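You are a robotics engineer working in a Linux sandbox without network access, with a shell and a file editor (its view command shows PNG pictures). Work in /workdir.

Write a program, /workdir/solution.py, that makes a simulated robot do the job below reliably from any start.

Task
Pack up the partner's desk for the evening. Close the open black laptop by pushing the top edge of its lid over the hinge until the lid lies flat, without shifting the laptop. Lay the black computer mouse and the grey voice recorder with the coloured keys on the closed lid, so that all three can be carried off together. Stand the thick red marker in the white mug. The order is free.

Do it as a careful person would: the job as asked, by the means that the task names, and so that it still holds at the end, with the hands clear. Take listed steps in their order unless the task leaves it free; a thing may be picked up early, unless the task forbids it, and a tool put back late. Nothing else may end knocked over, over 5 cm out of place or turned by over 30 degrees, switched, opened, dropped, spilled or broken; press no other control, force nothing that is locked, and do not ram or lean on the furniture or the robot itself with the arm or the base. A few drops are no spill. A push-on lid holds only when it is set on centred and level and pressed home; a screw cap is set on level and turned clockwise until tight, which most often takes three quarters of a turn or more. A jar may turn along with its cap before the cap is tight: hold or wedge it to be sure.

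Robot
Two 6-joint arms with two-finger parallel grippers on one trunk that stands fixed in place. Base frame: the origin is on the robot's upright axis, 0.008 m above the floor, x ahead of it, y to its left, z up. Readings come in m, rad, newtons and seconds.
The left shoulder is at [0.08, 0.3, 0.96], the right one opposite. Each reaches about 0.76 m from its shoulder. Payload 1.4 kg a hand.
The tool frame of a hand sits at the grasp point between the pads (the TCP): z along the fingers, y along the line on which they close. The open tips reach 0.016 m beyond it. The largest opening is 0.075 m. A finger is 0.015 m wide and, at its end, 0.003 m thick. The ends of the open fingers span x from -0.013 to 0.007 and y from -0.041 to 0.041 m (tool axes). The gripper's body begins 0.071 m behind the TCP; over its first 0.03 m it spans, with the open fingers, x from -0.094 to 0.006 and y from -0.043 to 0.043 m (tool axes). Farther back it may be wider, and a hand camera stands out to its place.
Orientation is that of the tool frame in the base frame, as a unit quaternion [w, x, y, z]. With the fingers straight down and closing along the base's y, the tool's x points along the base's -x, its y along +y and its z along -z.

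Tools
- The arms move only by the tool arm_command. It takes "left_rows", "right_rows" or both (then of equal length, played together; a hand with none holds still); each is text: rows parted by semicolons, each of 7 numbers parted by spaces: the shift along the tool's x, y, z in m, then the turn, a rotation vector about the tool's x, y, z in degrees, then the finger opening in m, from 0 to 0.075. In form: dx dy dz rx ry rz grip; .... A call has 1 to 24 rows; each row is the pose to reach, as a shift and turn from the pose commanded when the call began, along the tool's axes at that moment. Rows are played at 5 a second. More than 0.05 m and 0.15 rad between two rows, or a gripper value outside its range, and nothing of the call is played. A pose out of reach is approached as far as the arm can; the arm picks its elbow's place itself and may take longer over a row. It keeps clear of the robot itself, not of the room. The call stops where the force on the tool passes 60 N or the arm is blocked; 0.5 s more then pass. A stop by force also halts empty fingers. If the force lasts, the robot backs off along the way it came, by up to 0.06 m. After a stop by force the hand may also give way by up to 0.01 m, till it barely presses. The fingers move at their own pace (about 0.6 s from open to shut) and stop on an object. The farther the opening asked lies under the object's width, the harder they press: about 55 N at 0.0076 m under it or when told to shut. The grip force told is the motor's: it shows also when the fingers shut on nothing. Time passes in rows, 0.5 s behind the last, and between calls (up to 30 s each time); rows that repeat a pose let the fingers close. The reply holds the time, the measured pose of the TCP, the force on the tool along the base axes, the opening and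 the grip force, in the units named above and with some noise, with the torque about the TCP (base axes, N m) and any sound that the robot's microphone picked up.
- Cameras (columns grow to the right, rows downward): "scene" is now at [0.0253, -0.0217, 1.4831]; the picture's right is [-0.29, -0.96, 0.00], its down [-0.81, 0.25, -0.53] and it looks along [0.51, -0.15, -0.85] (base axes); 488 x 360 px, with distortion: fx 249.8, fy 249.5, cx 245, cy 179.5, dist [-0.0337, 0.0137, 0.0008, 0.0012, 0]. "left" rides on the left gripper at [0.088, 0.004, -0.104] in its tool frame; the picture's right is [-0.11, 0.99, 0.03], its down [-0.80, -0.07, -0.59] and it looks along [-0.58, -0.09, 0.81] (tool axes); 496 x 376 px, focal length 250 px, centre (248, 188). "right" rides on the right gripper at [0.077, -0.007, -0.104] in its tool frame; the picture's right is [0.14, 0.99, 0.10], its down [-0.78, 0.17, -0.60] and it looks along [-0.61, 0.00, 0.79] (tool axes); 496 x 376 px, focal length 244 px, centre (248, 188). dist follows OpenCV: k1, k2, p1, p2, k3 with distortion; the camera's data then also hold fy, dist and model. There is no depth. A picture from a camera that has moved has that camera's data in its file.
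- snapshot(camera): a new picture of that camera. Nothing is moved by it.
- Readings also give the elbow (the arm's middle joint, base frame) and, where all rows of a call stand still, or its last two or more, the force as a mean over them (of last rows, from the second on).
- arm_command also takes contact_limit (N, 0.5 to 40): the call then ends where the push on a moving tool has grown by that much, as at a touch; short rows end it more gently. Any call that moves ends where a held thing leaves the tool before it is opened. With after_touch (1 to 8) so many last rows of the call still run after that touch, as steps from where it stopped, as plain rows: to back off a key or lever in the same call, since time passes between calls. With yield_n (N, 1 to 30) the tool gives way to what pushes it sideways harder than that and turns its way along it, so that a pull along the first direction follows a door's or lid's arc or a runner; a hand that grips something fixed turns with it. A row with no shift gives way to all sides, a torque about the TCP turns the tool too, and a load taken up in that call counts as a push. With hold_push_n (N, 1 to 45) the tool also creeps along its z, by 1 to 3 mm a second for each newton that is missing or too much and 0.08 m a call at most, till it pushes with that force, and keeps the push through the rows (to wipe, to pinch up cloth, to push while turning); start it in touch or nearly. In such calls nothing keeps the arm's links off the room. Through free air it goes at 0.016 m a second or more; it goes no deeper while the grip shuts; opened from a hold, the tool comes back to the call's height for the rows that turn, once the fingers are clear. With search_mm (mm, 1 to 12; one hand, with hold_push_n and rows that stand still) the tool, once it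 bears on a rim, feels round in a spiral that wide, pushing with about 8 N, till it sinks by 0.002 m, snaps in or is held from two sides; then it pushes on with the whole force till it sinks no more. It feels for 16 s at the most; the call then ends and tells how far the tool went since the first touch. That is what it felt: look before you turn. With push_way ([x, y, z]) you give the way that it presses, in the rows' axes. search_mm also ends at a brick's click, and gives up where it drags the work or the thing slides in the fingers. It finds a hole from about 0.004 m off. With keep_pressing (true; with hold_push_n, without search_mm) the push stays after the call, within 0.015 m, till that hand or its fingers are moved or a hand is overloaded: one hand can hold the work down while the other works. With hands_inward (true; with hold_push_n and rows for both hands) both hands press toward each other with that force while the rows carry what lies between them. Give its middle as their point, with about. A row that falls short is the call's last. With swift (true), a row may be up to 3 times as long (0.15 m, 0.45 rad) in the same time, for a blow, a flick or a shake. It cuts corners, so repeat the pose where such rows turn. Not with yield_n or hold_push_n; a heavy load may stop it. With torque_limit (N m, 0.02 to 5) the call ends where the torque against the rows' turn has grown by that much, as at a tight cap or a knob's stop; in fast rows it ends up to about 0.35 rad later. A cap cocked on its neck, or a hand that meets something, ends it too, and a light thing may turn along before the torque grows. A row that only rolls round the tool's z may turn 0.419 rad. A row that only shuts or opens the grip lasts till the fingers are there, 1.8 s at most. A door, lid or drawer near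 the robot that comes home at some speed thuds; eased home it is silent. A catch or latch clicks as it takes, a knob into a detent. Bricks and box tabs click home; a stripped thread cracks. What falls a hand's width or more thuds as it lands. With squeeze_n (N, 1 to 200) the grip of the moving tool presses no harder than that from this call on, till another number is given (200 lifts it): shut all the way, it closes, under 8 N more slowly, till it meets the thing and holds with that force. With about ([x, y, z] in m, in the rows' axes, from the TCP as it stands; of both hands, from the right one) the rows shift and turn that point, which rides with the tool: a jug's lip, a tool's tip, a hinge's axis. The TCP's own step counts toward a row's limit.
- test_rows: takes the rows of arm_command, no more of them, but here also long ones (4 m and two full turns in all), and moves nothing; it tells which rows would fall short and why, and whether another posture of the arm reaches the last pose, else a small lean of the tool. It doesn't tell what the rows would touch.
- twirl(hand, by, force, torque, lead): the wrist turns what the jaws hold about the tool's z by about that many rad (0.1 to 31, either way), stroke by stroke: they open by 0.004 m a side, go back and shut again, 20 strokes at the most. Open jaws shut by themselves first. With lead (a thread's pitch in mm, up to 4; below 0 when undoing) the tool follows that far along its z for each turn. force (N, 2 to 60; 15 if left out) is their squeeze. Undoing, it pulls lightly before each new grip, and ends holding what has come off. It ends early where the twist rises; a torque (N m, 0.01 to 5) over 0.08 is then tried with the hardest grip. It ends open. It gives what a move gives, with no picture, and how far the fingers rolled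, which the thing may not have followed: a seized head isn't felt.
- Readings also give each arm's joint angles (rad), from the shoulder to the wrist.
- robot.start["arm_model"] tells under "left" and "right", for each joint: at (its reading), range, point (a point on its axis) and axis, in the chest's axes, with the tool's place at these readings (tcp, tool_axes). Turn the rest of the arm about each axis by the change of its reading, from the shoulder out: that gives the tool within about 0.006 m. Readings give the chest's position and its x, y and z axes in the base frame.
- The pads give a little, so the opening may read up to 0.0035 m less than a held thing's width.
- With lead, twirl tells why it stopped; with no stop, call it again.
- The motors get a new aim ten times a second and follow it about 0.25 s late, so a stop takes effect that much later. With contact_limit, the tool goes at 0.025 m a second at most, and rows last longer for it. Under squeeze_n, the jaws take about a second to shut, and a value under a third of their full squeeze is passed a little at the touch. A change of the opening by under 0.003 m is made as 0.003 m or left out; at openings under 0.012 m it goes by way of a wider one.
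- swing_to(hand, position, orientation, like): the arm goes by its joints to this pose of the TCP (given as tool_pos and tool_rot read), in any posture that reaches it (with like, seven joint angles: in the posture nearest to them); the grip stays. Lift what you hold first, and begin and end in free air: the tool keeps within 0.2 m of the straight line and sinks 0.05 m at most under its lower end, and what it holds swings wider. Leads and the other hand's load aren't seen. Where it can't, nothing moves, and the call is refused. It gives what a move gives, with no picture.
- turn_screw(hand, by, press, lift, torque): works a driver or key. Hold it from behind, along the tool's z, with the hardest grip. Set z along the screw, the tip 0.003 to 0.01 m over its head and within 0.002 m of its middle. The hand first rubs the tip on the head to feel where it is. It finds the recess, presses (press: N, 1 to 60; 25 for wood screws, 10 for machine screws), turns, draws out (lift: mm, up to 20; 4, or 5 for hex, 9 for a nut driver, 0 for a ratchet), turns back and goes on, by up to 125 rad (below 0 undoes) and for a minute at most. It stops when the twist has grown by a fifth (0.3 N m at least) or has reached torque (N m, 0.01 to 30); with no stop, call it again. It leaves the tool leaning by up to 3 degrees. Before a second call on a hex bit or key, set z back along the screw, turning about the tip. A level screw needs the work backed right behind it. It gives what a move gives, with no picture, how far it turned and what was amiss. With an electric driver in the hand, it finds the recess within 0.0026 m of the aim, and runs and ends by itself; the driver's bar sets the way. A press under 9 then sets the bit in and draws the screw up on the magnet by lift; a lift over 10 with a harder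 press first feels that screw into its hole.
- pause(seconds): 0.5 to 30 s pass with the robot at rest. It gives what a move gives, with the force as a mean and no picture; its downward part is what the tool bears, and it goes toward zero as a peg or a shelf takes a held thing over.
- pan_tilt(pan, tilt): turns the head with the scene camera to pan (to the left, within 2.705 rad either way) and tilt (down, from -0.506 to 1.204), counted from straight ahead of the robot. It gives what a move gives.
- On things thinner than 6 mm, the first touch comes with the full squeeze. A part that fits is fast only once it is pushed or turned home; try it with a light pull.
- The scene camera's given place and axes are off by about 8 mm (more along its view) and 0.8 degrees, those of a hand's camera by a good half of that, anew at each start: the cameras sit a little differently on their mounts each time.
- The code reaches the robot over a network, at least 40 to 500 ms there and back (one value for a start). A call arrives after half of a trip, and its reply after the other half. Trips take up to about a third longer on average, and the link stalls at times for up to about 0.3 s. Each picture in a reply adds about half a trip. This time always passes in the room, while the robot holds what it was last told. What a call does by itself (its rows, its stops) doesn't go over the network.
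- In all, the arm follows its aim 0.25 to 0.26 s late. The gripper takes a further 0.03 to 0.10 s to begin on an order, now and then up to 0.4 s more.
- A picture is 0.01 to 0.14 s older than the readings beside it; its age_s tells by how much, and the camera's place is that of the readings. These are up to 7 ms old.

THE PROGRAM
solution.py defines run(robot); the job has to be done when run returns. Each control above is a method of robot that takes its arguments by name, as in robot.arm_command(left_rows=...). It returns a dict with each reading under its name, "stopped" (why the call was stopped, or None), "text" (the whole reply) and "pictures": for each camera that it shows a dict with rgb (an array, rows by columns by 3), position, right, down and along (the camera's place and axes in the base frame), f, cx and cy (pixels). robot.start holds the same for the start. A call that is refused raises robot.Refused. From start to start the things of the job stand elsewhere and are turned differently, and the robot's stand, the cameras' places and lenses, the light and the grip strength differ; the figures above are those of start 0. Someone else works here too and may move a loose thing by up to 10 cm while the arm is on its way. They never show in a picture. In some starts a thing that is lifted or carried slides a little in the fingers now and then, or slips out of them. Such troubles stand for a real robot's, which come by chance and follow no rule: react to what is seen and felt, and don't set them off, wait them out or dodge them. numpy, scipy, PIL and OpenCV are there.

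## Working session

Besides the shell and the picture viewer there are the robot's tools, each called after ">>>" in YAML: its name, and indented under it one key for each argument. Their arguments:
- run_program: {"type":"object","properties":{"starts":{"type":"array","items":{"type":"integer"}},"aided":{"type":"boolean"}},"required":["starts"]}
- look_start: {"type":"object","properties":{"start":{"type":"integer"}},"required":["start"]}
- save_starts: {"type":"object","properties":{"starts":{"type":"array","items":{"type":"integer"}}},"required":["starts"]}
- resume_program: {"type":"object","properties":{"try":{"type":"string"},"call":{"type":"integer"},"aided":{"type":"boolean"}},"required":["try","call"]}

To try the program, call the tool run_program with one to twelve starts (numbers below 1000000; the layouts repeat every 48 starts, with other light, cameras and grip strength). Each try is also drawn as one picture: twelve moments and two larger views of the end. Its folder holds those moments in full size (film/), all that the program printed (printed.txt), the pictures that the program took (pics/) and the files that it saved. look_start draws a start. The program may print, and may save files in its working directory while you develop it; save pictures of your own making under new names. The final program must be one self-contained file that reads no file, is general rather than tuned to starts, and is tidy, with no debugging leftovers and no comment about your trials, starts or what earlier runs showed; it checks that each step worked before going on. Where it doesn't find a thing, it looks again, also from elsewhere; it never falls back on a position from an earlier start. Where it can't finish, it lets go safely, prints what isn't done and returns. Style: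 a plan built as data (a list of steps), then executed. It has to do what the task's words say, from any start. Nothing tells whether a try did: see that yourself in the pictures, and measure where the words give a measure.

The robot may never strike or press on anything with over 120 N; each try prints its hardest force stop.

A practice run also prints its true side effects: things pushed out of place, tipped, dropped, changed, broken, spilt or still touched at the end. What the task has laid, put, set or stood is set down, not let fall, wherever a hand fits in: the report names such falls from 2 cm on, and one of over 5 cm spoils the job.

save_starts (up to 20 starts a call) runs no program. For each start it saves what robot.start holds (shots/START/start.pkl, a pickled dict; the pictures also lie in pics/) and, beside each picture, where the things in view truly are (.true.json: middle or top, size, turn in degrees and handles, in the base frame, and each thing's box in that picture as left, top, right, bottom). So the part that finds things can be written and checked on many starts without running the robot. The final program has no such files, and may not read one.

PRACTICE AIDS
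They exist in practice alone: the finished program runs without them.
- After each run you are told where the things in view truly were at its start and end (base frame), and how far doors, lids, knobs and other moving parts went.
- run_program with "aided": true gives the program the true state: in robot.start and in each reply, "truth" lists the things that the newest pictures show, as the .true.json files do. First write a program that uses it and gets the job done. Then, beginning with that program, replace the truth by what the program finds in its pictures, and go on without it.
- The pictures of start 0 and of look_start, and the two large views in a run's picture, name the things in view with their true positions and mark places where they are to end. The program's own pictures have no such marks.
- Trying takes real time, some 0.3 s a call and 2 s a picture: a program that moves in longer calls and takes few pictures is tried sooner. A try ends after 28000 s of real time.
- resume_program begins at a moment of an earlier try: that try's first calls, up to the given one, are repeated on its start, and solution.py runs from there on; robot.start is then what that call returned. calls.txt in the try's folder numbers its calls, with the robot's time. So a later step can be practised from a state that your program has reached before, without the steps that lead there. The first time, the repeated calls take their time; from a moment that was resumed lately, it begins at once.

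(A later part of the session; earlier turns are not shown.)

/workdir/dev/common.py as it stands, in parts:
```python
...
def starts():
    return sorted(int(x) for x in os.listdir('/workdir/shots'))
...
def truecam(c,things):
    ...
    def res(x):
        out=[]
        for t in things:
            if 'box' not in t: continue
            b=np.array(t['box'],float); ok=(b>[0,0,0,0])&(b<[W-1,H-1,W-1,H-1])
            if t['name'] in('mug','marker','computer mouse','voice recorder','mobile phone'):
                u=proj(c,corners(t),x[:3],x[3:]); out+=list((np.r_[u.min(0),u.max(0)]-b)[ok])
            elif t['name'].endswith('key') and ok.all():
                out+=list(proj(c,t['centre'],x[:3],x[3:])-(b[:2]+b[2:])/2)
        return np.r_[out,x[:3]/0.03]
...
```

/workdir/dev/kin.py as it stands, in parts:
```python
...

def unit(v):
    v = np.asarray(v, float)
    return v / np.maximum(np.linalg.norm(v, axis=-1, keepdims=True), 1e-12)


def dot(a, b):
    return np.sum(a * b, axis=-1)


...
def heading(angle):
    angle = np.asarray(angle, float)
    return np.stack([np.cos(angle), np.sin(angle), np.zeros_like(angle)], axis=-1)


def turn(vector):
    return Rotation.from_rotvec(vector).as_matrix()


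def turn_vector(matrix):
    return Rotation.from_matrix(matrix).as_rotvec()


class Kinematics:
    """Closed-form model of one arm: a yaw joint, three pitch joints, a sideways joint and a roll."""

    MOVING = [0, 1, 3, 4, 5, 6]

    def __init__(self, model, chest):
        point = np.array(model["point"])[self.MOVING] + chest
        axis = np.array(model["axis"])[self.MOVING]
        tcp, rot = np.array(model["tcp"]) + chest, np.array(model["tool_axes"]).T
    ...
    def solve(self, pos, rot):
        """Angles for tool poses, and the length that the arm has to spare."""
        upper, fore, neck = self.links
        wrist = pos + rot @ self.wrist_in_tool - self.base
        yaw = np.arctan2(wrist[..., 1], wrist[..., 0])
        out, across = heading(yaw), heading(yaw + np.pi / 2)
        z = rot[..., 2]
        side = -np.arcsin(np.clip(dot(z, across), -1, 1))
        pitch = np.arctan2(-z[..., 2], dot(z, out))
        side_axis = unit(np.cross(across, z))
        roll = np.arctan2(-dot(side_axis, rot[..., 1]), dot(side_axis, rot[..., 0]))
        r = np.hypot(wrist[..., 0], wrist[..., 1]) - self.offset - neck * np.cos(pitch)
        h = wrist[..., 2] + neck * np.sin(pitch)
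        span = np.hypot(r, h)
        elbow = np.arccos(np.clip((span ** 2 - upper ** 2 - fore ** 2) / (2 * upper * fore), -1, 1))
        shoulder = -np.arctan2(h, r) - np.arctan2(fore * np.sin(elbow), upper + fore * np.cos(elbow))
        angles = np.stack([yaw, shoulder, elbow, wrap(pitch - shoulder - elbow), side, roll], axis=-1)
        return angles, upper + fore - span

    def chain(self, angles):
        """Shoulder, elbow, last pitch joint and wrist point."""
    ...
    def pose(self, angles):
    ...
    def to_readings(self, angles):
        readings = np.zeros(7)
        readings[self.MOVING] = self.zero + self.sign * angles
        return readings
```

```bash
cd /workdir/dev; mkdir -p parts; python3 - <<'E'
src=open('kin.py').read()
body=src[src.index('def unit'):]
head='''"""Packs up the desk: shuts the laptop, lays the mouse and the recorder on it, stands the marker in the mug."""

import itertools
from dataclasses import dataclass, field, replace

import cv2
import numpy as np
from scipy import ndimage
from scipy.spatial.transform import Rotation

UP = np.array([0.0, 0.0, 1.0])
DEG = np.pi / 180


class Setback(Exception):
    """A step did not go as meant; it may be tried again after a new look."""


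# ---------------------------------------------------------------- geometry


'''
extra='''def frame(yaw):
    """Upright axes whose x points along the heading."""
    x = heading(yaw)
    return np.stack([x, np.cross(UP, x), np.broadcast_to(UP, x.shape)], axis=-1)


def carry(points, pos, rot):
    """Points given in the frames (pos, rot), in the base frame."""
    return points @ np.swapaxes(rot, -1, -2) + pos[..., None, :]


def grid(*axes):
    return np.array(list(itertools.product(*axes)), float)


def shortfall(value, least, ample):
    """A cost: nothing above ample, rising to one at least, and prohibitive below that."""
    return np.where(value < least, np.inf, np.clip((ample - value) / (ample - least), 0, 1) ** 2)


class Kinematics'''
open('parts/10_geometry.py','w').write(head+body.replace('class Kinematics',extra))
E
cat > parts/20_arm.py <<'E'


# ---------------------------------------------------------------- the arms

OPEN = 0.075
TIP = np.array([0.0, 0.0, 0.016])
FINGERS_DOWN = np.diag([-1.0, 1.0, -1.0])
FINGER_FRONT = 0.006
# Sections of a finger from its tip to its root: z, the x of its back, its thickness.
FINGER = np.array([[0.016, -0.006, 0.003], [0.0, -0.015, 0.007], [-0.02, -0.032, 0.012],
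                   [-0.038, -0.058, 0.02], [-0.052, -0.094, 0.024], [-0.071, -0.094, 0.024]])
# The part of each joint's friction that is taken up in advance when the joint reverses (rad).
SLACK = np.array([0.003, 0.008, 0.008, 0.004, 0.004, 0.004])


def finger_points(opening, sections=FINGER):
    return np.vstack([grid(np.linspace(back, FINGER_FRONT, 2 + int(-back / 0.035)),
                           [-opening / 2 - thickness, opening / 2 + thickness], [z])
                      for z, back, thickness in sections])


class Arm:
    """One arm: its readings, the pose it was last told to take, its shape and its moves."""

    def __init__(self, robot, side):
        self.robot, self.side, self.reply = robot, side, robot.start
        self.kin = Kinematics(robot.start["arm_model"][side], np.array(robot.start["chest position"]))
        self.aim = self.angles
        self.way = np.zeros(6)
        self.grip = self.width
        self.lens = self.rot.T @ (robot.start["pictures"][side]["position"] - self.pos)
        self.rest = np.array([0.7 * np.sign(self.kin.base[1]), -1.9, 1.85, 1.35, 0.0, 0.0])

    @property
    def pos(self):
        return np.array(self.reply[self.side + "_tool_pos"])

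    @property
    def rot(self):
        return Rotation.from_quat(np.roll(self.reply[self.side + "_tool_rot"], -1)).as_matrix()

    @property
    def width(self):
        return self.reply[self.side + "_width"]

    @property
    def angles(self):
        return self.kin.solve(self.pos, self.rot)[0]

    def spheres(self, angles, opening):
        """Middles and radii of spheres that cover the fingers, hand, camera, wrist and forearm."""
        pos, rot = self.kin.pose(angles)
        _, elbow, knuckle, wrist = np.moveaxis(self.kin.chain(angles), -2, 0)
        motor = np.array([self.kin.wrist_in_tool[0], 0.0, -0.12])
        camera = self.lens + [0.005, 0.0, -0.008]
        crest = wrist - 0.04 * np.cross(heading(angles[..., 0] + np.pi / 2), unit(wrist - knuckle))
        forearm = [elbow + share * (knuckle - elbow) for share in (0.25, 0.5, 0.75, 1.0)]
        parts = [(carry(finger_points(opening), pos, rot), 0.0),
                 (carry(grid([-0.09, -0.044, 0.002], [-0.04, 0.0, 0.04], [-0.075, -0.1]), pos, rot), 0.004),
                 (carry(np.linspace(motor, camera, 6)[2:5], pos, rot), 0.005),
                 (carry(camera[None], pos, rot), 0.016),
                 (carry(motor[None], pos, rot), 0.032),
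                 (np.stack([wrist, crest] + forearm, axis=-2), 0.04)]
        return (np.concatenate([points for points, _ in parts], axis=-2),
                np.concatenate([np.full(points.shape[-2], radius) for points, radius in parts]))

    def strain(self, pos, rot):
        """Angles for tool poses, and a cost that grows toward the ends of the reach and of the joints."""
        angles, spare = self.kin.solve(pos, rot)
        room = np.minimum(angles - self.kin.low, self.kin.high - angles)
        room[..., 4] -= 0.2
        return angles, 2 * shortfall(spare, 0.002, 0.025) + 2 * shortfall(room.min(axis=-1), 0.05, 0.25)

    def within_reach(self, pos, rot):
        """Angles for tool poses, each drawn in toward the shoulder as far as it needs."""
        for _ in range(3):
            angles, spare = self.kin.solve(pos, rot)
            pos = pos - heading(angles[..., 0]) * np.maximum(0.001 - spare, 0)[..., None]
        return np.clip(self.kin.solve(pos, rot)[0], self.kin.low + 0.02, self.kin.high - 0.02)

    def rows(self, postures):
        start, axes = self.kin.pose(self.aim)
        pos, rot = self.kin.pose(postures)
        table = np.column_stack([(pos - start) @ axes, turn_vector(axes.T @ rot) / DEG, np.full(len(pos), self.grip)])
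        return "; ".join(" ".join(f"{value:.5f}" for value in row) for row in table)

    def follow(self, postures, pace=0.04, **options):
        """Moves through the postures, by at most pace metres a row."""
        path = [self.aim]
        for posture in postures:
            (pos, next_pos), (rot, next_rot) = self.kin.pose(np.array([path[-1], posture]))
            swing = max(np.linalg.norm(turn_vector(rot.T @ next_rot)), 0.6 * np.abs(posture - path[-1]).max())
            count = 1 + int(max(np.linalg.norm(next_pos - pos) / pace, swing / 0.11))
            path.extend(np.linspace(path[-1], posture, count + 1)[1:])
        for step in np.diff(path, axis=0):
            self.way = np.clip(self.way + step / SLACK, -1, 1)
        for part in np.array_split(path[1:], 1 + (len(path) - 2) // 24):
            self.reply = self.robot.arm_command(**{self.side + "_rows": self.rows(part)}, **options)
            self.aim = part[-1]
            if self.reply["stopped"]:
                self.aim = self.angles
                raise Setback(f"the {self.side} arm was stopped: {self.reply['stopped']}")

    def glide(self, shift, pace=0.02):
        """Moves in a straight line."""
        pos, rot = self.kin.pose(self.aim)
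        shares = np.linspace(0, 1, 2 + int(np.linalg.norm(shift) / pace))[1:]
        self.follow([self.within_reach(pos + share * shift, rot) for share in shares])

    def settle(self, pos, rot, tolerance=0.002, rounds=4):
        """Brings the measured pose to a pose nearby, against sag and friction."""
        goal = self.within_reach(pos, rot)
        pos, rot = self.kin.pose(goal)
        for _ in range(rounds):
            if np.linalg.norm(pos - self.pos) < tolerance and np.linalg.norm(turn_vector(rot.T @ self.rot)) < 0.02:
                return
            miss = goal - self.angles
            step = np.where(np.abs(miss) > 0.0015, miss + SLACK * (np.sign(miss) - self.way), 0.0)
            self.follow([self.within_reach(*self.kin.pose(self.aim + step))], pace=0.015)

    def set_grip(self, opening, **options):
        self.grip = opening
        self.follow([self.aim] * 3, **options)

    def anchor(self):
        """Gives the robot a known aim again, from which later rows count."""
        angles = self.within_reach(self.pos, self.rot)
        pos, rot = self.kin.pose(angles)
        try:
            self.reply = self.robot.swing_to(hand=self.side, position=pos.tolist(),
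                                             orientation=np.roll(Rotation.from_matrix(rot).as_quat(), 1).tolist(),
                                             like=self.kin.to_readings(angles).tolist())
        except self.robot.Refused:
            return
        self.aim = angles

    def sink(self, depth):
        """Goes down step by step until the tool stops following; tells whether it did."""
        step, stalled = 0.005, 0
        self.glide(-2 * step * UP)
        for _ in range(int(depth / step) + 2):
            height = self.pos[2]
            self.glide(-step * UP)
            stalled = stalled + 1 if height - self.pos[2] < 0.3 * step else 0
            if stalled == 2:
                return True
        return False
E
cat > parts/30_world.py <<'E'


# ---------------------------------------------------------------- the things

# Length, width and height of each kind of thing.
SIZES = {"mouse": (0.112, 0.063, 0.038), "recorder": (0.14, 0.056, 0.022),
         "marker": (0.138, 0.016, 0.016), "mug": (0.078, 0.078, 0.095)}


@dataclass
class Solid:
    """A box, widened sideways by a radius."""

    middle: np.ndarray
    rot: np.ndarray
    half: np.ndarray
    radius: float = 0.0

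    def distance(self, points):
        x, y, z = np.moveaxis(np.abs((points - self.middle) @ self.rot) - self.half, -1, 0)
        side = np.hypot(np.maximum(x, 0), np.maximum(y, 0)) + np.minimum(np.maximum(x, y), 0) - self.radius
        return np.hypot(np.maximum(side, 0), np.maximum(z, 0)) + np.minimum(np.maximum(side, z), 0)


def clearance(points, radii, solids):
    least = np.ones(points.shape[:-2])
    for solid in solids:
        least = np.minimum(least, (solid.distance(points) - radii).min(axis=-1))
    return least


@dataclass
class Thing:
    """A loose thing: the middle of its underside and the heading of its length (of a mug, its handle)."""

    name: str
    foot: np.ndarray
    yaw: float
    size: np.ndarray

    def solids(self):
        middle, rot = self.foot + UP * self.size[2] / 2, frame(self.yaw)
        if self.name == "mug":
            return [Solid(middle, rot, self.size * UP / 2, self.size[0] / 2),
                    Solid(middle + rot @ [0.055, 0.0, 0.005], rot, np.array([0.015, 0.0, 0.035]), 0.008)]
        radius = self.size[1] * (0.4 if self.name == "mouse" else 0.1)
        return [Solid(middle, rot, self.size / 2 - [radius, radius, 0.0], radius)]

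    def underside(self):
        """Points round the underside, in the thing's own axes."""
        return grid(np.linspace(-0.5, 0.5, 5), [-0.5, 0.5], [0.0]) * self.size


@dataclass
class Laptop:
    """The middle of the laptop's underside, the heading from its hinge to its front, and its lid's angle."""

    foot: np.ndarray
    yaw: float
    angle: float

    DEPTH, WIDTH, BASE, LID, HINGE = 0.245, 0.36, 0.015, 0.008, (-0.12, 0.0, 0.02)
    LENGTH = DEPTH / 2 - HINGE[0]
    SHUT_HEIGHT = HINGE[2] + LID / 2

    @property
    def hinge(self):
        return self.foot + frame(self.yaw) @ self.HINGE

    def lid_axes(self, angle):
        """Columns: from the hinge to the top edge, along the hinge, and out of the lid's back."""
        return frame(self.yaw) @ turn([0.0, -angle, 0.0])

    def solids(self):
        axes = self.lid_axes(self.angle)
        base, lid = np.array([[self.DEPTH, self.WIDTH, self.BASE], [self.LENGTH, self.WIDTH, self.LID]]) / 2
        return [Solid(self.foot + base * UP, frame(self.yaw), base), Solid(self.hinge + lid[0] * axes[:, 0], axes, lid)]

    def margin(self, points):
        """How far points lie inside the laptop's outline, seen from above."""
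        local = np.abs((points - self.foot) @ frame(self.yaw))
        return np.minimum(self.DEPTH / 2 - local[..., 0], self.WIDTH / 2 - local[..., 1])


@dataclass
class World:
    """What is known of the desk: its height, the things on it and the middles of its bare patches."""

    desk: float
    laptop: Laptop = None
    things: dict = field(default_factory=dict)
    bare: np.ndarray = None

    def solids(self, *without):
        known = {"laptop": self.laptop, **self.things}
        return [solid for name, thing in known.items() if thing and name not in without for solid in thing.solids()]
E
cat > parts/50_planning.py <<'E'


# ---------------------------------------------------------------- planning

OPENINGS = {"mouse": OPEN, "recorder": OPEN, "marker": 0.05}
TIP_GAP = 0.003
RELAY_COST = 2.5


@dataclass
class Grasp:
    """The tool's pose in the axes of a thing, which is counted as heading along yaw."""

    arm: Arm
    yaw: float
    pos: np.ndarray
    rot: np.ndarray

    def tool(self, foot, axes):
        return foot + axes @ self.pos, axes @ self.rot

    def load(self, thing):
        """Points of the held thing in the tool's axes."""
        return (thing.underside() - self.pos) @ self.rot


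def hover_height(thing):
    return thing.size[2] + 0.02


def holds(thing, tilts, leans, shifts):
    """Ways to take a thing across its width: tool positions and axes in the thing's frame, and their costs."""
    tilt, lean, shift = grid(np.radians(tilts), np.radians(leans), shifts).T
    rot = Rotation.from_euler("YX", np.column_stack([-tilt, lean])).as_matrix() @ FINGERS_DOWN
    tips = carry(finger_points(thing.size[1], FINGER[:2]), np.zeros((len(rot), 3)), rot)
    pos = rot[..., 2] * (TIP_GAP - tips[..., 2].min(axis=1) - thing.size[2] / 2)[:, None] / rot[:, 2:, 2]
    pos += np.outer(shift, [1.0, 0.0, 0.0]) + thing.size * UP / 2
    return pos, rot, (tilt / 0.9) ** 2 + (lean / 0.14) ** 2


def pose_cost(arm, pos, rot, opening, solids, floor, lift):
    """The cost of tool poses that are come down to from lift above; infinite where that cannot be done."""
    angles, cost = arm.strain(pos, rot)
    cost = np.maximum(cost, arm.strain(pos + lift * UP, rot)[1])
    able = np.isfinite(cost)
    points, radii = arm.spheres(angles[able], opening)
    above = (points[..., 2] - radii)[:, len(finger_points(opening, FINGER[:2])):].min(axis=1) - floor
    cost[able] += 4 * shortfall(clearance(points, radii, solids), 0.002, 0.025) + 2 * shortfall(above, 0.006, 0.02)
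    return cost


def hold_costs(arm, thing, ways, feet, yaws, solids):
    """The cost of each way to hold the thing (last axis) where it lies at each of the feet and yaws."""
    pos, rot, _ = ways
    axes = frame(yaws)
    return pose_cost(arm, carry(pos, feet, axes), axes[:, None] @ rot, OPENINGS[thing.name], solids,
                     feet[:, 2].max(initial=0.0), hover_height(thing))


def pick_costs(world, arm, thing, ways):
    """The cost of each way to take the thing where it lies, from either end."""
    yaws = thing.yaw + np.array([0.0, np.pi])
    beneath = ["laptop"] if thing.foot[2] > world.desk + 0.01 else []
    solids = world.solids(thing.name, *beneath)
    return hold_costs(arm, thing, ways, np.array([thing.foot] * 2), yaws, solids) + ways[2]


def berths(world, thing, spots, turns, on_lid):
    """Feet and yaws at which the thing would lie free, with their costs; the second half is the first, reversed."""
    index, yaws = grid(range(len(spots)), world.laptop.yaw + np.arange(turns) * np.pi / turns).T
    feet = spots[index.astype(int)]
    outline = carry(thing.underside(), feet, frame(yaws))
    solids = world.solids(thing.name, *(["laptop"] if on_lid else []))
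    cost = 2 * shortfall(clearance(outline + 0.01 * UP, 0.0, solids), 0.015, 0.045)
    if on_lid:
        cost += 4 * shortfall(world.laptop.margin(outline).min(axis=1), 0.012, 0.05)
    free = np.isfinite(cost)
    return np.tile(feet[free], (2, 1)), np.concatenate([yaws[free], yaws[free] + np.pi]), np.tile(cost[free], 2)


def lid_spots(world):
    local = grid(np.linspace(-0.075, 0.075, 7), np.linspace(-0.125, 0.125, 11), [Laptop.SHUT_HEIGHT])
    return carry(local, world.laptop.foot, frame(world.laptop.yaw))


def lid_costs(world, arms, thing, ways):
    """Berths on the lid, and the cost of laying the thing there: by arm, berth and way to hold it."""
    feet, yaws, cost = berths(world, thing, lid_spots(world), 12, True)
    solids = world.solids(thing.name, "laptop")
    return feet, yaws, np.array([hold_costs(arm, thing, ways, feet, yaws, solids) + cost[:, None] for arm in arms])


def crowding(world, arms, thing, feet, yaws, follower):
    """For each berth of the thing, the cost of the best berth that it leaves to the thing that follows."""
    ways = holds(follower, [0, 20, 40], [0], [0.0])
    other_feet, other_yaws, costs = lid_costs(world, arms, follower, ways)
    costs = (costs + ways[2]).min(axis=(0, 2)).reshape(2, -1).min(axis=0)
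    span = replace(follower, size=follower.size + [0.0, 0.02, 0.0]).underside()
    outlines = carry(span, other_feet, frame(other_yaws))[:len(costs)] + 0.01 * UP
    gaps = [clearance(outlines, 0.0, replace(thing, foot=foot, yaw=yaw).solids()) for foot, yaw in zip(feet, yaws)]
    return np.minimum((costs + 2 * shortfall(np.array(gaps), 0.02, 0.045)).min(axis=1), 10.0)


def plan_transfer(world, arms, thing, follower):
    """The next move of a thing toward the lid: a grasp and the foot and yaw to lay it at, or None.

    Where no single grasp serves at both ends, the thing is first laid down on a bare patch of the desk.
    """
    ways = holds(thing, np.arange(-30, 50, 7.5), [-12, -6, 0, 6, 12], [0.0])
    picks = np.array([pick_costs(world, arm, thing, ways) for arm in arms])
    useful = picks.min(axis=(0, 1)) < picks.min() + 2 * RELAY_COST
    if not useful.any():
        return None
    ways, picks = tuple(part[useful] for part in ways), picks[..., useful]
    feet, yaws, costs = lid_costs(world, arms, thing, ways)
    if follower and len(feet):
        costs += crowding(world, arms, thing, feet, yaws, follower)[:, None]
    if (costs + picks.min(axis=1)[:, None]).min(initial=np.inf) > picks.min() + RELAY_COST:
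        later = holds(thing, [0, 20, 40], [0], [0.0])
        lid_feet, lid_yaws, ends = lid_costs(world, arms, thing, later)
        if follower and len(lid_feet):
            ends += crowding(world, arms, thing, lid_feet, lid_yaws, follower)[:, None]
        ends = ends.min(axis=1, initial=np.inf) + later[2]
        stops, stop_yaws, stop_cost = berths(world, thing, world.bare, 6, False)
        solids = world.solids(thing.name)
        onward = np.array([hold_costs(arm, thing, later, stops, stop_yaws, solids) for arm in arms]) + ends[:, None]
        stop_cost += np.tile(onward.min(axis=(0, 2)).reshape(2, -1).min(axis=0), 2)
        stop_cost += RELAY_COST + np.linalg.norm(stops - thing.foot, axis=1)
        best = np.argsort(stop_cost)[:200]
        stops, stop_yaws, stop_cost = stops[best], stop_yaws[best], stop_cost[best]
        relays = np.array([hold_costs(arm, thing, ways, stops, stop_yaws, solids) for arm in arms])
        feet, yaws = np.concatenate([feet, stops]), np.concatenate([yaws, stop_yaws])
        costs = np.concatenate([costs, relays + stop_cost[:, None]], axis=1)
    costs = costs + picks.min(axis=1)[:, None]
    if not np.isfinite(costs).any():
        return None
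    hand, berth, way = np.unravel_index(costs.argmin(), costs.shape)
    end = picks[hand, :, way].argmin()
    DEBUG('transfer cost', costs.min(), 'pick', picks[hand, end, way], 'best pick', picks.min())
    return Grasp(arms[hand], thing.yaw + end * np.pi, ways[0][way], ways[1][way]), feet[berth], yaws[berth]


def standing_poses(mug, marker):
    """Frames of a marker that stands in the mug with its front end down, and their costs."""
    yaw, lean = grid(np.radians(np.arange(0, 360, 10)), np.radians([0, 8, 16])).T
    axes = frame(yaw) @ Rotation.from_euler("Y", np.pi / 2 + lean[:, None]).as_matrix()
    middle = mug.foot + UP * (0.008 + 0.045 * np.cos(lean))[:, None] - axes[..., 0] * (marker.size[0] / 2 - 0.045)
    return middle - axes[..., 2] * marker.size[2] / 2, axes, ((lean - 0.14) / 0.25) ** 2


def standing_costs(world, arm, marker, pos, rot):
    """The cost of each standing pose (first axis) with each way to hold the marker."""
    feet, axes, cost = standing_poses(world.things["mug"], marker)
    return cost[:, None] + pose_cost(arm, carry(pos, feet, axes), axes[:, None] @ rot, 0.035,
                                     world.solids("marker"), world.desk, world.things["mug"].size[2] + 0.02)


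def plan_marker_grasp(world, arms, marker):
    """A grasp near one end of the lying marker with which it can then be stood in the mug, or None."""
    ways = holds(marker, np.arange(-30, 20, 5), [-12, -6, 0, 6, 12], [-0.04])
    picks = np.array([pick_costs(world, arm, marker, ways) for arm in arms])
    costs = picks + np.array([standing_costs(world, arm, marker, *ways[:2]).min(axis=0) for arm in arms])[:, None]
    if not np.isfinite(costs).any():
        return None
    hand, end, way = np.unravel_index(costs.argmin(), costs.shape)
    DEBUG('marker cost', costs.min(), 'pick', picks[hand, end, way])
    return Grasp(arms[hand], marker.yaw + end * np.pi, ways[0][way], ways[1][way])
E
cat > build.py <<'E'
import glob,sys,re
mode=sys.argv[1] if len(sys.argv)>1 else 'dev'
src=''.join(open(f).read() for f in sorted(glob.glob('/workdir/dev/parts/*.py')))
if mode=='final':
    src=''.join(l for l in src.splitlines(True) if not l.strip().startswith('DEBUG('))
    open('/workdir/solution.py','w').write(src)
else:
    src+=open('/workdir/dev/tail.py').read()
    open('/workdir/dev/sol.py','w').write(src)
    for extra in sys.argv[2:]: src+=open(extra).read()
    open('/workdir/solution.py','w').write(src)
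E
cat > tail.py <<'E'


def DEBUG(*a):
    print('  #', *[np.round(x, 4) if isinstance(x, (float, np.ndarray)) else x for x in a])
E
cat > truth.py <<'E'


def true_world(T):
    desk = T['mug']['foot_top_z'][0] if 'mug' in T else T['partner laptop']['foot_top_z'][0]
    w = World(desk)
    t = T['partner laptop']
    w.laptop = Laptop(np.array([*t['centre'][:2], desk]), (t['yaw'] - 90) * DEG, T['partner laptop lid']['now'] * DEG)
    for n, k in [('mouse', 'computer mouse'), ('recorder', 'voice recorder'), ('marker', 'marker'), ('mug', 'mug')]:
        if k not in T: continue
        t = T[k]; foot = np.array([*t['centre'][:2], t['foot_top_z'][0]]); yaw = t['yaw'] * DEG; size = np.array(SIZES[n])
        if n in ('mouse', 'recorder'): yaw += np.pi / 2; size = np.array(t['size'])[[1, 0, 2]]
        if n == 'mug': foot = foot - 0.019 * heading(yaw)
        w.things[n] = Thing(n, foot, yaw, size)
    return w
E
cat > feas.py <<'E'
from common import *
import sol,time,sys
from sol import *
exec(open('truth.py').read())
class Rb: pass
def setup(s):
    d,T=load(s); r=Rb(); r.start=d
    arms=[Arm(r,'left'),Arm(r,'right')]; w=true_world(T)
    g=grid(np.arange(0.3,0.7,0.03),np.arange(-0.3,0.4,0.03),[w.desk])
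    w.bare=g[g[:,0]>min(w.things['recorder'].foot[0],w.things['marker'].foot[0])-0.02]
    return arms,w
def desc(g):
    z=g.rot[:,2]; return '%s tilt %.0f lean %.0f'%(g.arm.side,np.degrees(np.arctan2(z[0],-z[2])),np.degrees(np.arcsin(z[1])))
if __name__=='__main__':
  out=[]
  sol.DEBUG=lambda *a: out.append(' '.join('%.1f'%x for x in a if not isinstance(x,str)))
  for s in [int(a) for a in sys.argv[1:]] or starts():
    arms,w=setup(s); w.laptop.angle=0; t=time.time(); out.clear()
    for n,f in [('recorder','mouse'),('mouse',None)]:
        for i in range(3):
            p=plan_transfer(w,arms,w.things[n],w.things.get(f))
            if p is None: out.append(n+' NONE |'); break
            g,foot,yaw=p; w.things[n]=replace(w.things[n],foot=foot,yaw=yaw)
            out.append(n[:3]+' '+desc(g)+(' |' if foot[2]>w.desk+0.01 else ' RELAY'))
            if foot[2]>w.desk+0.01: break
    g=plan_marker_grasp(w,arms,w.things['marker']); out.append('mar '+(desc(g) if g else 'NONE'))
    print(s,'%.0fs'%(time.time()-t),' '.join(out),flush=True)
E
python3 build.py; python3 feas.py
```

```text
0 0s 0.5 0.5 0.2 rec right tilt 38 lean 0 | mouse NONE | mar NONE
1 1s 0.6 0.6 0.1 rec right tilt 30 lean 0 | 0.6 0.5 0.5 mou left tilt 15 lean 0 | mar NONE
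2 0s 1.2 0.6 0.0 rec right tilt 38 lean 0 | mouse NONE | mar NONE
3 1s 0.1 0.1 0.0 rec right tilt 15 lean 0 | 0.6 0.6 0.6 mou right tilt 38 lean 0 | mar NONE
4 1s 0.5 0.5 0.0 rec right tilt 38 lean 0 | 3.8 0.5 0.5 mou left tilt 38 lean 0 RELAY 0.5 0.5 0.0 mou right tilt 38 lean 0 | mar NONE
5 1s 0.6 0.5 0.0 rec left tilt 38 lean 0 | 6.0 4.7 4.7 mou left tilt 45 lean -12 | mar NONE
6 0s 0.3 0.2 0.0 rec right tilt 22 lean 0 | mouse NONE | mar NONE
7 0s 0.2 0.2 0.2 rec left tilt 22 lean 0 | 2.2 2.0 1.8 mou left tilt 38 lean -6 | 4.0 0.1 mar left tilt 15 lean 0
8 0s 1.3 0.8 0.0 rec left tilt 45 lean 0 | 3.9 0.7 0.7 mou left tilt 38 lean 0 RELAY 0.6 0.6 0.0 mou right tilt 38 lean 0 | 4.0 0.1 mar left tilt 15 lean 0
9 0s 1.6 1.0 0.0 rec left tilt 22 lean 6 | 1.9 0.8 0.5 mou left tilt 45 lean 0 | mar NONE
10 1s 0.4 0.3 0.0 rec right tilt 30 lean 0 | 2.6 2.6 2.5 mou left tilt 30 lean 12 | 5.6 1.8 mar left tilt 15 lean -6
11 0s 0.5 0.5 0.0 rec right tilt 38 lean 0 | 1.1 1.1 1.1 mou left tilt 45 lean 0 | mar NONE
12 0s 0.7 0.3 0.0 rec left tilt 30 lean 0 | mouse NONE | 4.0 0.1 mar left tilt 15 lean 0
13 1s 0.2 0.2 0.0 rec right tilt 22 lean 0 | 1.6 1.6 1.6 mou right tilt 38 lean -6 | 5.3 0.1 mar left tilt 15 lean 0
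14 0s 0.9 0.9 0.0 rec right tilt 30 lean -6 | 5.8 4.5 4.5 mou left tilt -8 lean -12 | mar NONE
15 1s 9.2 3.5 3.4 rec left tilt 8 lean -12 RELAY 2.2 1.6 1.0 rec right tilt 38 lean -6 | mouse NONE | mar NONE
16 1s 0.6 0.5 0.0 rec left tilt 38 lean 0 | 5.8 3.0 3.0 mou left tilt -8 lean -12 RELAY 0.2 0.2 0.0 mou right tilt 22 lean 0 | 4.0 0.1 mar left tilt 15 lean 0
17 1s 0.4 0.4 0.0 rec right tilt 30 lean 0 | 1.5 1.4 1.1 mou left tilt 45 lean -6 | mar NONE
18 1s 0.5 0.3 0.0 rec right tilt 30 lean 0 | 6.5 3.5 3.5 mou left tilt -30 lean -6 RELAY 0.0 0.0 0.0 mou right tilt 0 lean 0 | mar NONE
19 0s 0.8 0.5 0.5 rec right tilt 38 lean 0 | mouse NONE | mar NONE
20 1s 3.4 1.3 0.0 rec right tilt 45 lean 6 | 6.1 2.6 2.6 mou left tilt -15 lean -12 RELAY 0.6 0.3 0.0 mou right tilt 30 lean 0 | 3.8 0.1 mar left tilt 15 lean 0
21 0s 0.8 0.8 0.0 rec left tilt 45 lean 0 | 1.1 0.8 0.5 mou left tilt 45 lean 0 | 4.9 0.1 mar left tilt 15 lean 0
22 0s 0.8 0.8 0.0 rec left tilt 45 lean 0 | 0.4 0.2 0.1 mou left tilt 22 lean 0 | mar NONE
23 1s 0.2 0.0 0.0 rec left tilt 7 lean 0 | 3.4 2.5 2.1 mou left tilt 8 lean 12 | 3.9 0.1 mar left tilt 15 lean 0
24 1s 0.1 0.1 0.1 rec right tilt -15 lean 0 | 0.3 0.3 0.3 mou left tilt 30 lean 0 | 6.3 2.3 mar left tilt 15 lean -12
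25 0s 3.7 3.7 3.7 rec left tilt 7 lean -6 | 3.0 3.0 3.0 mou left tilt 38 lean -12 | mar NONE
26 1s 0.5 0.5 0.0 rec left tilt 38 lean 0 | mouse NONE | mar NONE
27 1s 0.4 0.3 0.0 rec right tilt 30 lean 0 | 0.6 0.5 0.5 mou left tilt 38 lean 0 | mar NONE
28 0s 1.1 0.5 0.0 rec left tilt 38 lean 0 | mouse NONE | 7.1 0.6 mar left tilt 15 lean -6
29 1s 0.5 0.5 0.0 rec right tilt 30 lean 0 | 4.3 4.3 4.3 mou right tilt 45 lean -12 | mar NONE
30 0s 1.3 0.5 0.2 rec left tilt 38 lean 0 | 4.4 3.3 3.3 mou left tilt 45 lean 12 | mar NONE
31 1s 3.2 0.8 0.0 rec left tilt 45 lean 0 | 4.3 0.6 0.6 mou left tilt 38 lean 0 RELAY 1.1 0.5 0.0 mou right tilt 38 lean 0 | 6.2 2.3 mar left tilt 15 lean -12
32 1s 0.0 0.0 0.0 rec right tilt 0 lean 0 | 0.6 0.6 0.6 mou right tilt 38 lean 0 | mar NONE
33 1s 2.7 2.1 0.1 rec right tilt 45 lean 6 | mouse NONE | mar NONE
34 0s 0.9 0.8 0.2 rec right tilt 45 lean 0 | mouse NONE | 4.5 0.6 mar left tilt 15 lean -6
35 1s 0.5 0.3 0.0 rec left tilt 30 lean 0 | 4.2 1.4 1.4 mou left tilt 7 lean -6 RELAY 0.2 0.2 0.0 mou right tilt 22 lean 0 | 4.5 0.6 mar left tilt 15 lean -6
```

```bash
cd /workdir/dev; python3 - <<'E'
f='parts/50_planning.py'; s=open(f).read()
s=s.replace("with its front end down","with its front end up").replace('np.pi / 2 + lean[:, None]','lean[:, None] - np.pi / 2')
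s=s.replace("[:, None] - axes[..., 0] * (marker.size[0] / 2 - 0.045)","[:, None] + axes[..., 0] * (marker.size[0] / 2 - 0.045)").replace("[-0.04])","[0.04])")
s+='''

def route(world, arm, goal, load=None, ignore=()):
    """Postures that take the hand, with the points of its load, to the goal as low as the things allow."""
    solids = world.solids(*ignore)
    (start, end), (start_rot, end_rot) = arm.kin.pose(np.array([arm.aim, goal]))
    best, best_excess = None, -0.02
    for rise in (0.0, 0.015, 0.03, 0.05, 0.08, 0.11, 0.15, 0.19, 0.24, 0.3, 0.36):
        level = min(start[2], end[2]) + rise
        up, down = (arm.within_reach(np.linspace(pos, pos + UP * max(level - pos[2], 0), 2 + int(max(level - pos[2], 0) / 0.03)), rot)
                    for pos, rot in ((start, start_rot), (end, end_rot)))
        pos, rot = arm.kin.pose(np.linspace(up[-1], down[-1], 3 + int(np.abs(up[-1] - down[-1]).max() / 0.07)))
        pos[:, 2] = np.linspace(pos[0, 2], pos[-1, 2], len(pos))
        path = np.vstack([up[:-1], arm.within_reach(pos, rot), down[-2::-1]])
        pos, rot = arm.kin.pose(path)
        points, radii = arm.spheres(path, arm.width)
        gap = np.minimum(clearance(points, radii, solids), (points[..., 2] - radii).min(axis=1) - world.desk)
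        if load is not None:
            points = carry(load, pos, rot)
            gap = np.minimum(gap, np.minimum(clearance(points, 0.0, solids), points[..., 2].min(axis=1) - world.desk) + 0.012)
        way = np.r_[0.0, np.cumsum(np.linalg.norm(np.diff(pos, axis=0), axis=1))]
        wanted = np.minimum(0.035, np.minimum(gap[0] + 0.15 * way, gap[-1] + 0.15 * (way[-1] - way)) - 0.008)
        excess = (gap - wanted).min()
        if excess >= 0:
            return path
        if excess > best_excess + 0.002 and gap.min() >= min(0.005, gap[0], gap[-1]) - 0.002:
            best, best_excess = path, excess
    if best is None:
        raise Setback(f"no clear way for the {arm.side} arm")
    return best


def aimed(arm, target, pitch, side, roll):
    """Tool axes for the given wrist angles, with the arm turned so that the fingertips meet the target."""
    angles = np.stack(np.broadcast_arrays(0.0, 0.0, 0.0, pitch, side, roll), axis=-1)
    rot = arm.kin.pose(angles)[1]
    offset = target - arm.kin.base
    aside = (rot @ (TIP - arm.kin.wrist_in_tool))[..., 1] / np.hypot(offset[..., 0], offset[..., 1])
    return frame(np.arctan2(offset[..., 1], offset[..., 0]) - np.arcsin(np.clip(aside, -1, 1))) @ rot


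def lid_contact(laptop, angle, edge, rot):
    """Where the shut fingers bear on the lid at a point of its top edge.

    Fingers that reach over the edge bear on it with their side, the others with their tips just inside it.
    Gives the tool's position, the direction in which it comes free, and the sine of the slant at the edge.
    """
    overlap = 0.032
    radial, along, back = laptop.lid_axes(angle).T
    edge = edge + back * laptop.LID / 2
    free = np.cross(along, rot[..., 2])
    free = unit(free)
    slant = np.maximum(dot(free, radial), 0)
    zero = np.zeros(rot.shape[:-1])
    flank = carry(finger_points(0.0, np.array([[TIP[2] - overlap, -0.028, 0.011]])), zero, rot)
    bearing = np.take_along_axis(flank, dot(flank, free[..., None, :]).argmin(axis=-1)[..., None, None], axis=-2)[..., 0, :]
    with_side = edge - bearing + along * dot(bearing - rot @ TIP, along)[..., None]
    lowest = dot(carry(finger_points(0.0, FINGER[:1]), zero, rot), back).min(axis=-1)
    with_tip = edge - overlap * radial - rot @ TIP + back * (dot(rot @ TIP, back) - lowest)[..., None]
    over = (dot(with_side - edge, back) + lowest > 0)[..., None]
    return (np.where(over, with_side - 0.02 * slant[..., None] ** 2 * free, with_tip), np.where(over, free, back),
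            slant * over[..., 0])


def plan_lid_push(world, arms):
    """The arm that shuts the lid, and its postures: clear above the edge, behind it, and along its arc."""
    laptop, plans = world.laptop, []
    place, side, roll, steepest = grid(np.linspace(-0.14, 0.14, 9), np.linspace(-0.5, 0.5, 5),
                                       np.linspace(-1.6, 1.6, 9), np.radians([60, 75, 90])).T
    pitches = np.radians(np.arange(90, 3, -2.0))
    every, fingers = np.arange(len(place)), len(finger_points(0.0, FINGER[:4]))
    for arm in arms:
        path, worst, first_free = [], 0.0, None
        for angle in np.linspace(laptop.angle, 0, 2 + int(laptop.angle / (7 * DEG))):
            radial, along, _ = laptop.lid_axes(angle).T
            edge = (laptop.hinge + laptop.LENGTH * radial + np.outer(place, along))[:, None]
            rot = aimed(arm, edge, np.minimum(pitches, steepest[:, None]), side[:, None], roll[:, None])
            pos, free, slant = lid_contact(laptop, angle, edge, rot)
            angles, cost = arm.strain(pos, rot)
            if not path:
                cost = np.maximum(cost, arm.strain(pos + 0.035 * free, rot)[1])
            pick = every, (0.3 * cost - 2 * pitches).argmin(axis=1)
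            points, radii = arm.spheres(angles[pick], 0.0)
            gap = np.minimum(clearance(points, radii, world.solids("laptop")),
                             clearance(points[:, fingers:], radii[fingers:], replace(laptop, angle=angle).solids()))
            worst = np.maximum(worst, cost[pick] + 4 * slant[pick] ** 2 + 4 * shortfall(gap, -0.03, 0.035))
            first_free = free[pick] if not path else first_free
            path.append(angles[pick])
        total = worst + (place / 0.2) ** 2 + 0.2 * (side ** 2 + 0.3 * roll ** 2 - steepest)
        best = total.argmin()
        DEBUG('lid', arm.side, total[best], place[best], side[best], roll[best], np.degrees(np.array(path)[[0, -1], best, 1:4].sum(axis=1)))
        plans.append((total[best], arm, np.array(path)[:, best], first_free[best]))
    cost, arm, path, free = min(plans, key=lambda plan: plan[0])
    if not np.isfinite(cost):
        raise Setback("the lid's top edge is out of reach")
    pos, rot = arm.kin.pose(path[0])
    behind = pos + 0.035 * free
    top = laptop.hinge[2] + laptop.LENGTH * np.sin(laptop.angle)
    above = behind + UP * max(top + 0.04 - (behind + rot @ TIP)[2], 0.01)
    return arm, arm.within_reach(above, rot), arm.within_reach(behind, rot), path
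'''
open(f,'w').write(s)
f='parts/10_geometry.py'; s=open(f).read()
s=s.replace("""        z = rot[..., 2]
        side =""","""        z = rot[..., 2]
        side =""")
open(f,'w').write(s)
E
python3 build.py; python3 - <<'E'
from feas import *
out=[]
sol.DEBUG=lambda *a: out.append(' '.join(x if isinstance(x,str) else str(np.round(x,2)) for x in a[1:]))
for s in starts():
    arms,w=setup(s); out.clear(); t=time.time()
    arm,above,behind,path=plan_lid_push(w,arms)
    arm.aim=arm.rest; arm.reply=dict(arm.reply); arm.reply[arm.side+'_width']=0
    try: r=route(w,arm,above); out.append('route z %.2f'%arm.kin.pose(r)[0][:,2].max())
    except Setback as e: out.append(str(e))
    w.laptop.angle=0; w.things.pop('mouse'); w.things.pop('recorder')
    g=plan_marker_grasp(w,arms,w.things['marker'])
    print(s,'%.1f'%(time.time()-t),' | '.join(out),g and desc(g))
E
```

```text
0 3.5 left 4.54 0.14 -0.25 -0.8 [ 4.03 82.66] | right -0.21 0.04 -0.25 0.0 [75.3  75.85] | route z 1.06 | 2.92 pick 2.03 left tilt 0 lean -6
1 3.3 left 3.08 0.07 -0.5 -1.2 [30.18 91.41] | right -0.18 0.04 -0.25 0.8 [75.27 75.81] | route z 1.06 | 7.65 pick 5.89 left tilt 10 lean -12
2 3.3 left 1.29 0.14 0.0 -0.4 [54.02 12.01] | right -0.05 0.0 0.0 -0.8 [75. 38.] | route z 1.07 | 0.87 pick 0.01 left tilt 0 lean 0
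3 3.3 left inf -0.14 -0.5 -1.6 [59.49 58.55] | right 2.65 0.0 0.0 1.6 [48. 90.] | route z 1.06 | 0.82 pick 0.01 left tilt 5 lean 0
4 3.2 left 4.38 -0.14 0.0 -1.6 [ 4. 90.] | right 3.45 0.04 0.25 1.6 [31.93 89.65] | route z 1.09 | 0.87 pick 0.0 left tilt 0 lean 0
5 3.4 left 6.17 -0.14 0.0 -1.6 [ 4. 90.] | right 2.1 0.04 -0.25 -1.2 [50.14 90.77] | route z 1.09 | 7.92 pick 5.12 left tilt 15 lean -6
6 3.6 left inf -0.14 -0.5 -1.6 [60.56 40.86] | right -0.08 0.07 -0.5 0.0 [75.37 77.24] | route z 1.07 | 0.87 pick 0.0 left tilt 0 lean 0
7 3.5 left 3.48 0.14 -0.5 -1.2 [32.18 91.56] | right -0.24 0.0 -0.25 0.4 [75.31 75.77] | route z 1.06 | 5.57 pick 3.59 left tilt 15 lean -6
8 3.5 left 4.67 -0.14 0.5 1.2 [ 4.03 85.26] | right 4.34 0.07 -0.25 -1.2 [ 4.   90.06] | route z 1.06 | 0.81 pick 0.01 left tilt 5 lean 0
9 3.5 left 3.41 0.14 -0.5 -1.6 [30.56 91.74] | right -0.13 0.04 -0.25 0.4 [60.23 60.67] | route z 1.05 | 1.01 pick 0.1 left tilt -15 lean 0
10 3.6 left 6.36 0.14 0.0 1.6 [ 4. 90.] | right -0.09 0.07 -0.5 0.0 [75.42 77.38] | route z 1.06 | 0.87 pick 0.0 left tilt 0 lean 0
11 3.7 left 3.74 0.14 -0.5 -1.2 [24.14 91.55] | right -0.21 0.04 -0.25 0.4 [75.3  75.76] | route z 1.06 | 0.87 pick 0.0 left tilt 0 lean 0
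12 3.6 left 4.23 0.14 -0.5 1.6 [ 4.   90.88] | right -0.12 0.04 -0.5 0.8 [75.13 76.9 ] | route z 1.07 | 0.84 pick 0.01 left tilt 5 lean 0
13 3.5 left 6.48 0.14 -0.25 -1.2 [ 4.02 76.65] | right -0.22 0.04 -0.25 0.0 [75.33 75.93] | route z 1.08 | 0.81 pick 0.01 left tilt 5 lean 0
14 3.7 left 4.1 0.14 -0.5 -1.2 [18.11 89.52] | right -0.14 0.0 -0.25 0.8 [60.27 60.74] | route z 1.06 | 0.81 pick 0.01 left tilt 5 lean 0
15 3.3 left 0.41 0.14 0.0 -0.4 [58.02 34.02] | right -0.06 0.0 0.0 -0.8 [80. 38.] | route z 1.07 | 0.81 pick 0.01 left tilt 5 lean 0
16 3.5 left 4.54 -0.14 0.0 -1.6 [ 4. 90.] | right 3.42 0.04 0.25 1.6 [35.93 89.61] | route z 1.06 | 3.77 pick 2.88 left tilt -30 lean 6
17 3.3 left 4.15 0.14 -0.5 -1.2 [18.12 91.32] | right -0.18 0.04 -0.25 0.8 [75.27 75.84] | route z 1.07 | 4.81 pick 3.15 left tilt 15 lean -6
18 3.4 left inf -0.14 -0.5 -1.6 [60.49 60.87] | right -0.01 0.04 -0.5 0.4 [58.53 91.97] | route z 1.06 | 0.87 pick 0.0 left tilt 0 lean 0
19 3.2 left inf -0.14 -0.5 -1.6 [60.36 60.84] | right -0.14 0.0 -0.25 0.8 [82.18 44.25] | route z 1.06 | 0.81 pick 0.01 left tilt 5 lean 0
20 3.5 left 1.41 0.14 -0.5 1.2 [10.01 59.54] | right -0.05 0.04 0.0 0.8 [64.01 42.02] | route z 1.06 | 0.87 pick 0.0 left tilt 0 lean 0
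21 3.5 left inf -0.14 -0.5 -1.6 [60.13 60.38] | right 1.89 0.07 -0.5 -0.8 [36.3  91.85] | route z 1.05 | 5.72 pick 3.59 left tilt 15 lean -6
22 3.5 left 4.09 0.07 0.25 0.4 [ 3.98 85.37] | right -0.07 0.04 -0.5 0.0 [64.28 73.78] | route z 1.06 | 0.82 pick 0.01 left tilt 5 lean 0
23 3.4 left 3.13 0.11 -0.5 -1.2 [34.19 91.52] | right -0.21 0.0 -0.25 0.8 [75.27 75.78] | route z 1.05 | 2.26 pick 1.48 left tilt -30 lean 0
24 3.4 left 3.51 0.11 -0.5 -1.2 [28.16 91.47] | right -0.24 0.0 -0.25 0.4 [75.32 75.79] | route z 1.05 | 0.87 pick 0.0 left tilt 0 lean 0
25 3.2 left -0.11 0.04 -0.5 0.4 [60.45 61.99] | right -0.21 0.0 0.0 0.0 [60.01 60.  ] | route z 1.07 | 2.7 pick 1.82 left tilt 0 lean 6
26 3.2 left 4.37 -0.14 0.25 -1.6 [ 6.01 90.38] | right 2.84 0.04 -0.25 -1.2 [40.11 90.59] | route z 1.06 | 0.84 pick 0.01 left tilt 5 lean 0
27 3.4 left 4.06 0.14 -0.5 -1.2 [22.13 91.5 ] | right -0.21 0.04 -0.25 0.4 [75.31 75.79] | route z 1.07 | 0.87 pick 0.0 left tilt 0 lean 0
28 3.1 left 3.81 0.14 -0.25 -1.2 [24.1 90.8] | right -0.16 0.0 -0.25 0.8 [60.25 60.71] | route z 1.07 | 1.29 pick 0.49 left tilt 5 lean 0
29 3.4 left inf -0.14 -0.5 -1.6 [60.59 24.57] | right -0.18 0.04 -0.5 0.0 [75.34 77.17] | route z 1.07 | 0.87 pick 0.0 left tilt 0 lean 0
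30 3.4 left 4.35 0.14 0.0 1.6 [ 4. 90.] | right -0.06 0.04 -0.25 0.0 [60.3  70.81] | route z 1.05 | 9.73 pick 6.96 left tilt 15 lean 12
31 3.3 left 4.0 0.14 -0.5 -1.2 [12.05 75.61] | right 0.04 0.07 -0.25 0.8 [52.17 42.53] | route z 1.06 | 0.87 pick 0.0 left tilt 0 lean 0
32 3.2 left 4.01 -0.14 0.5 1.2 [16.08 83.61] | right 2.32 0.0 0.0 1.6 [52. 90.] | route z 1.06 | 0.81 pick 0.01 left tilt 5 lean 0
33 3.3 left 0.49 0.14 0.0 -0.4 [58.02 24.01] | right -0.12 0.0 -0.25 -0.8 [84.19 48.06] | route z 1.06 | 1.81 pick 0.1 left tilt 10 lean 0
34 3.5 left inf -0.14 -0.5 -1.6 [60.52 32.67] | right 0.06 0.07 -0.5 0.0 [50.54 79.91] | route z 1.06 None
35 3.4 left 3.52 0.14 -0.5 -1.6 [30.53 91.71] | right -0.21 0.04 -0.25 0.4 [75.3  75.74] | route z 1.05 | 0.81 pick 0.01 left tilt 5 lean 0
```

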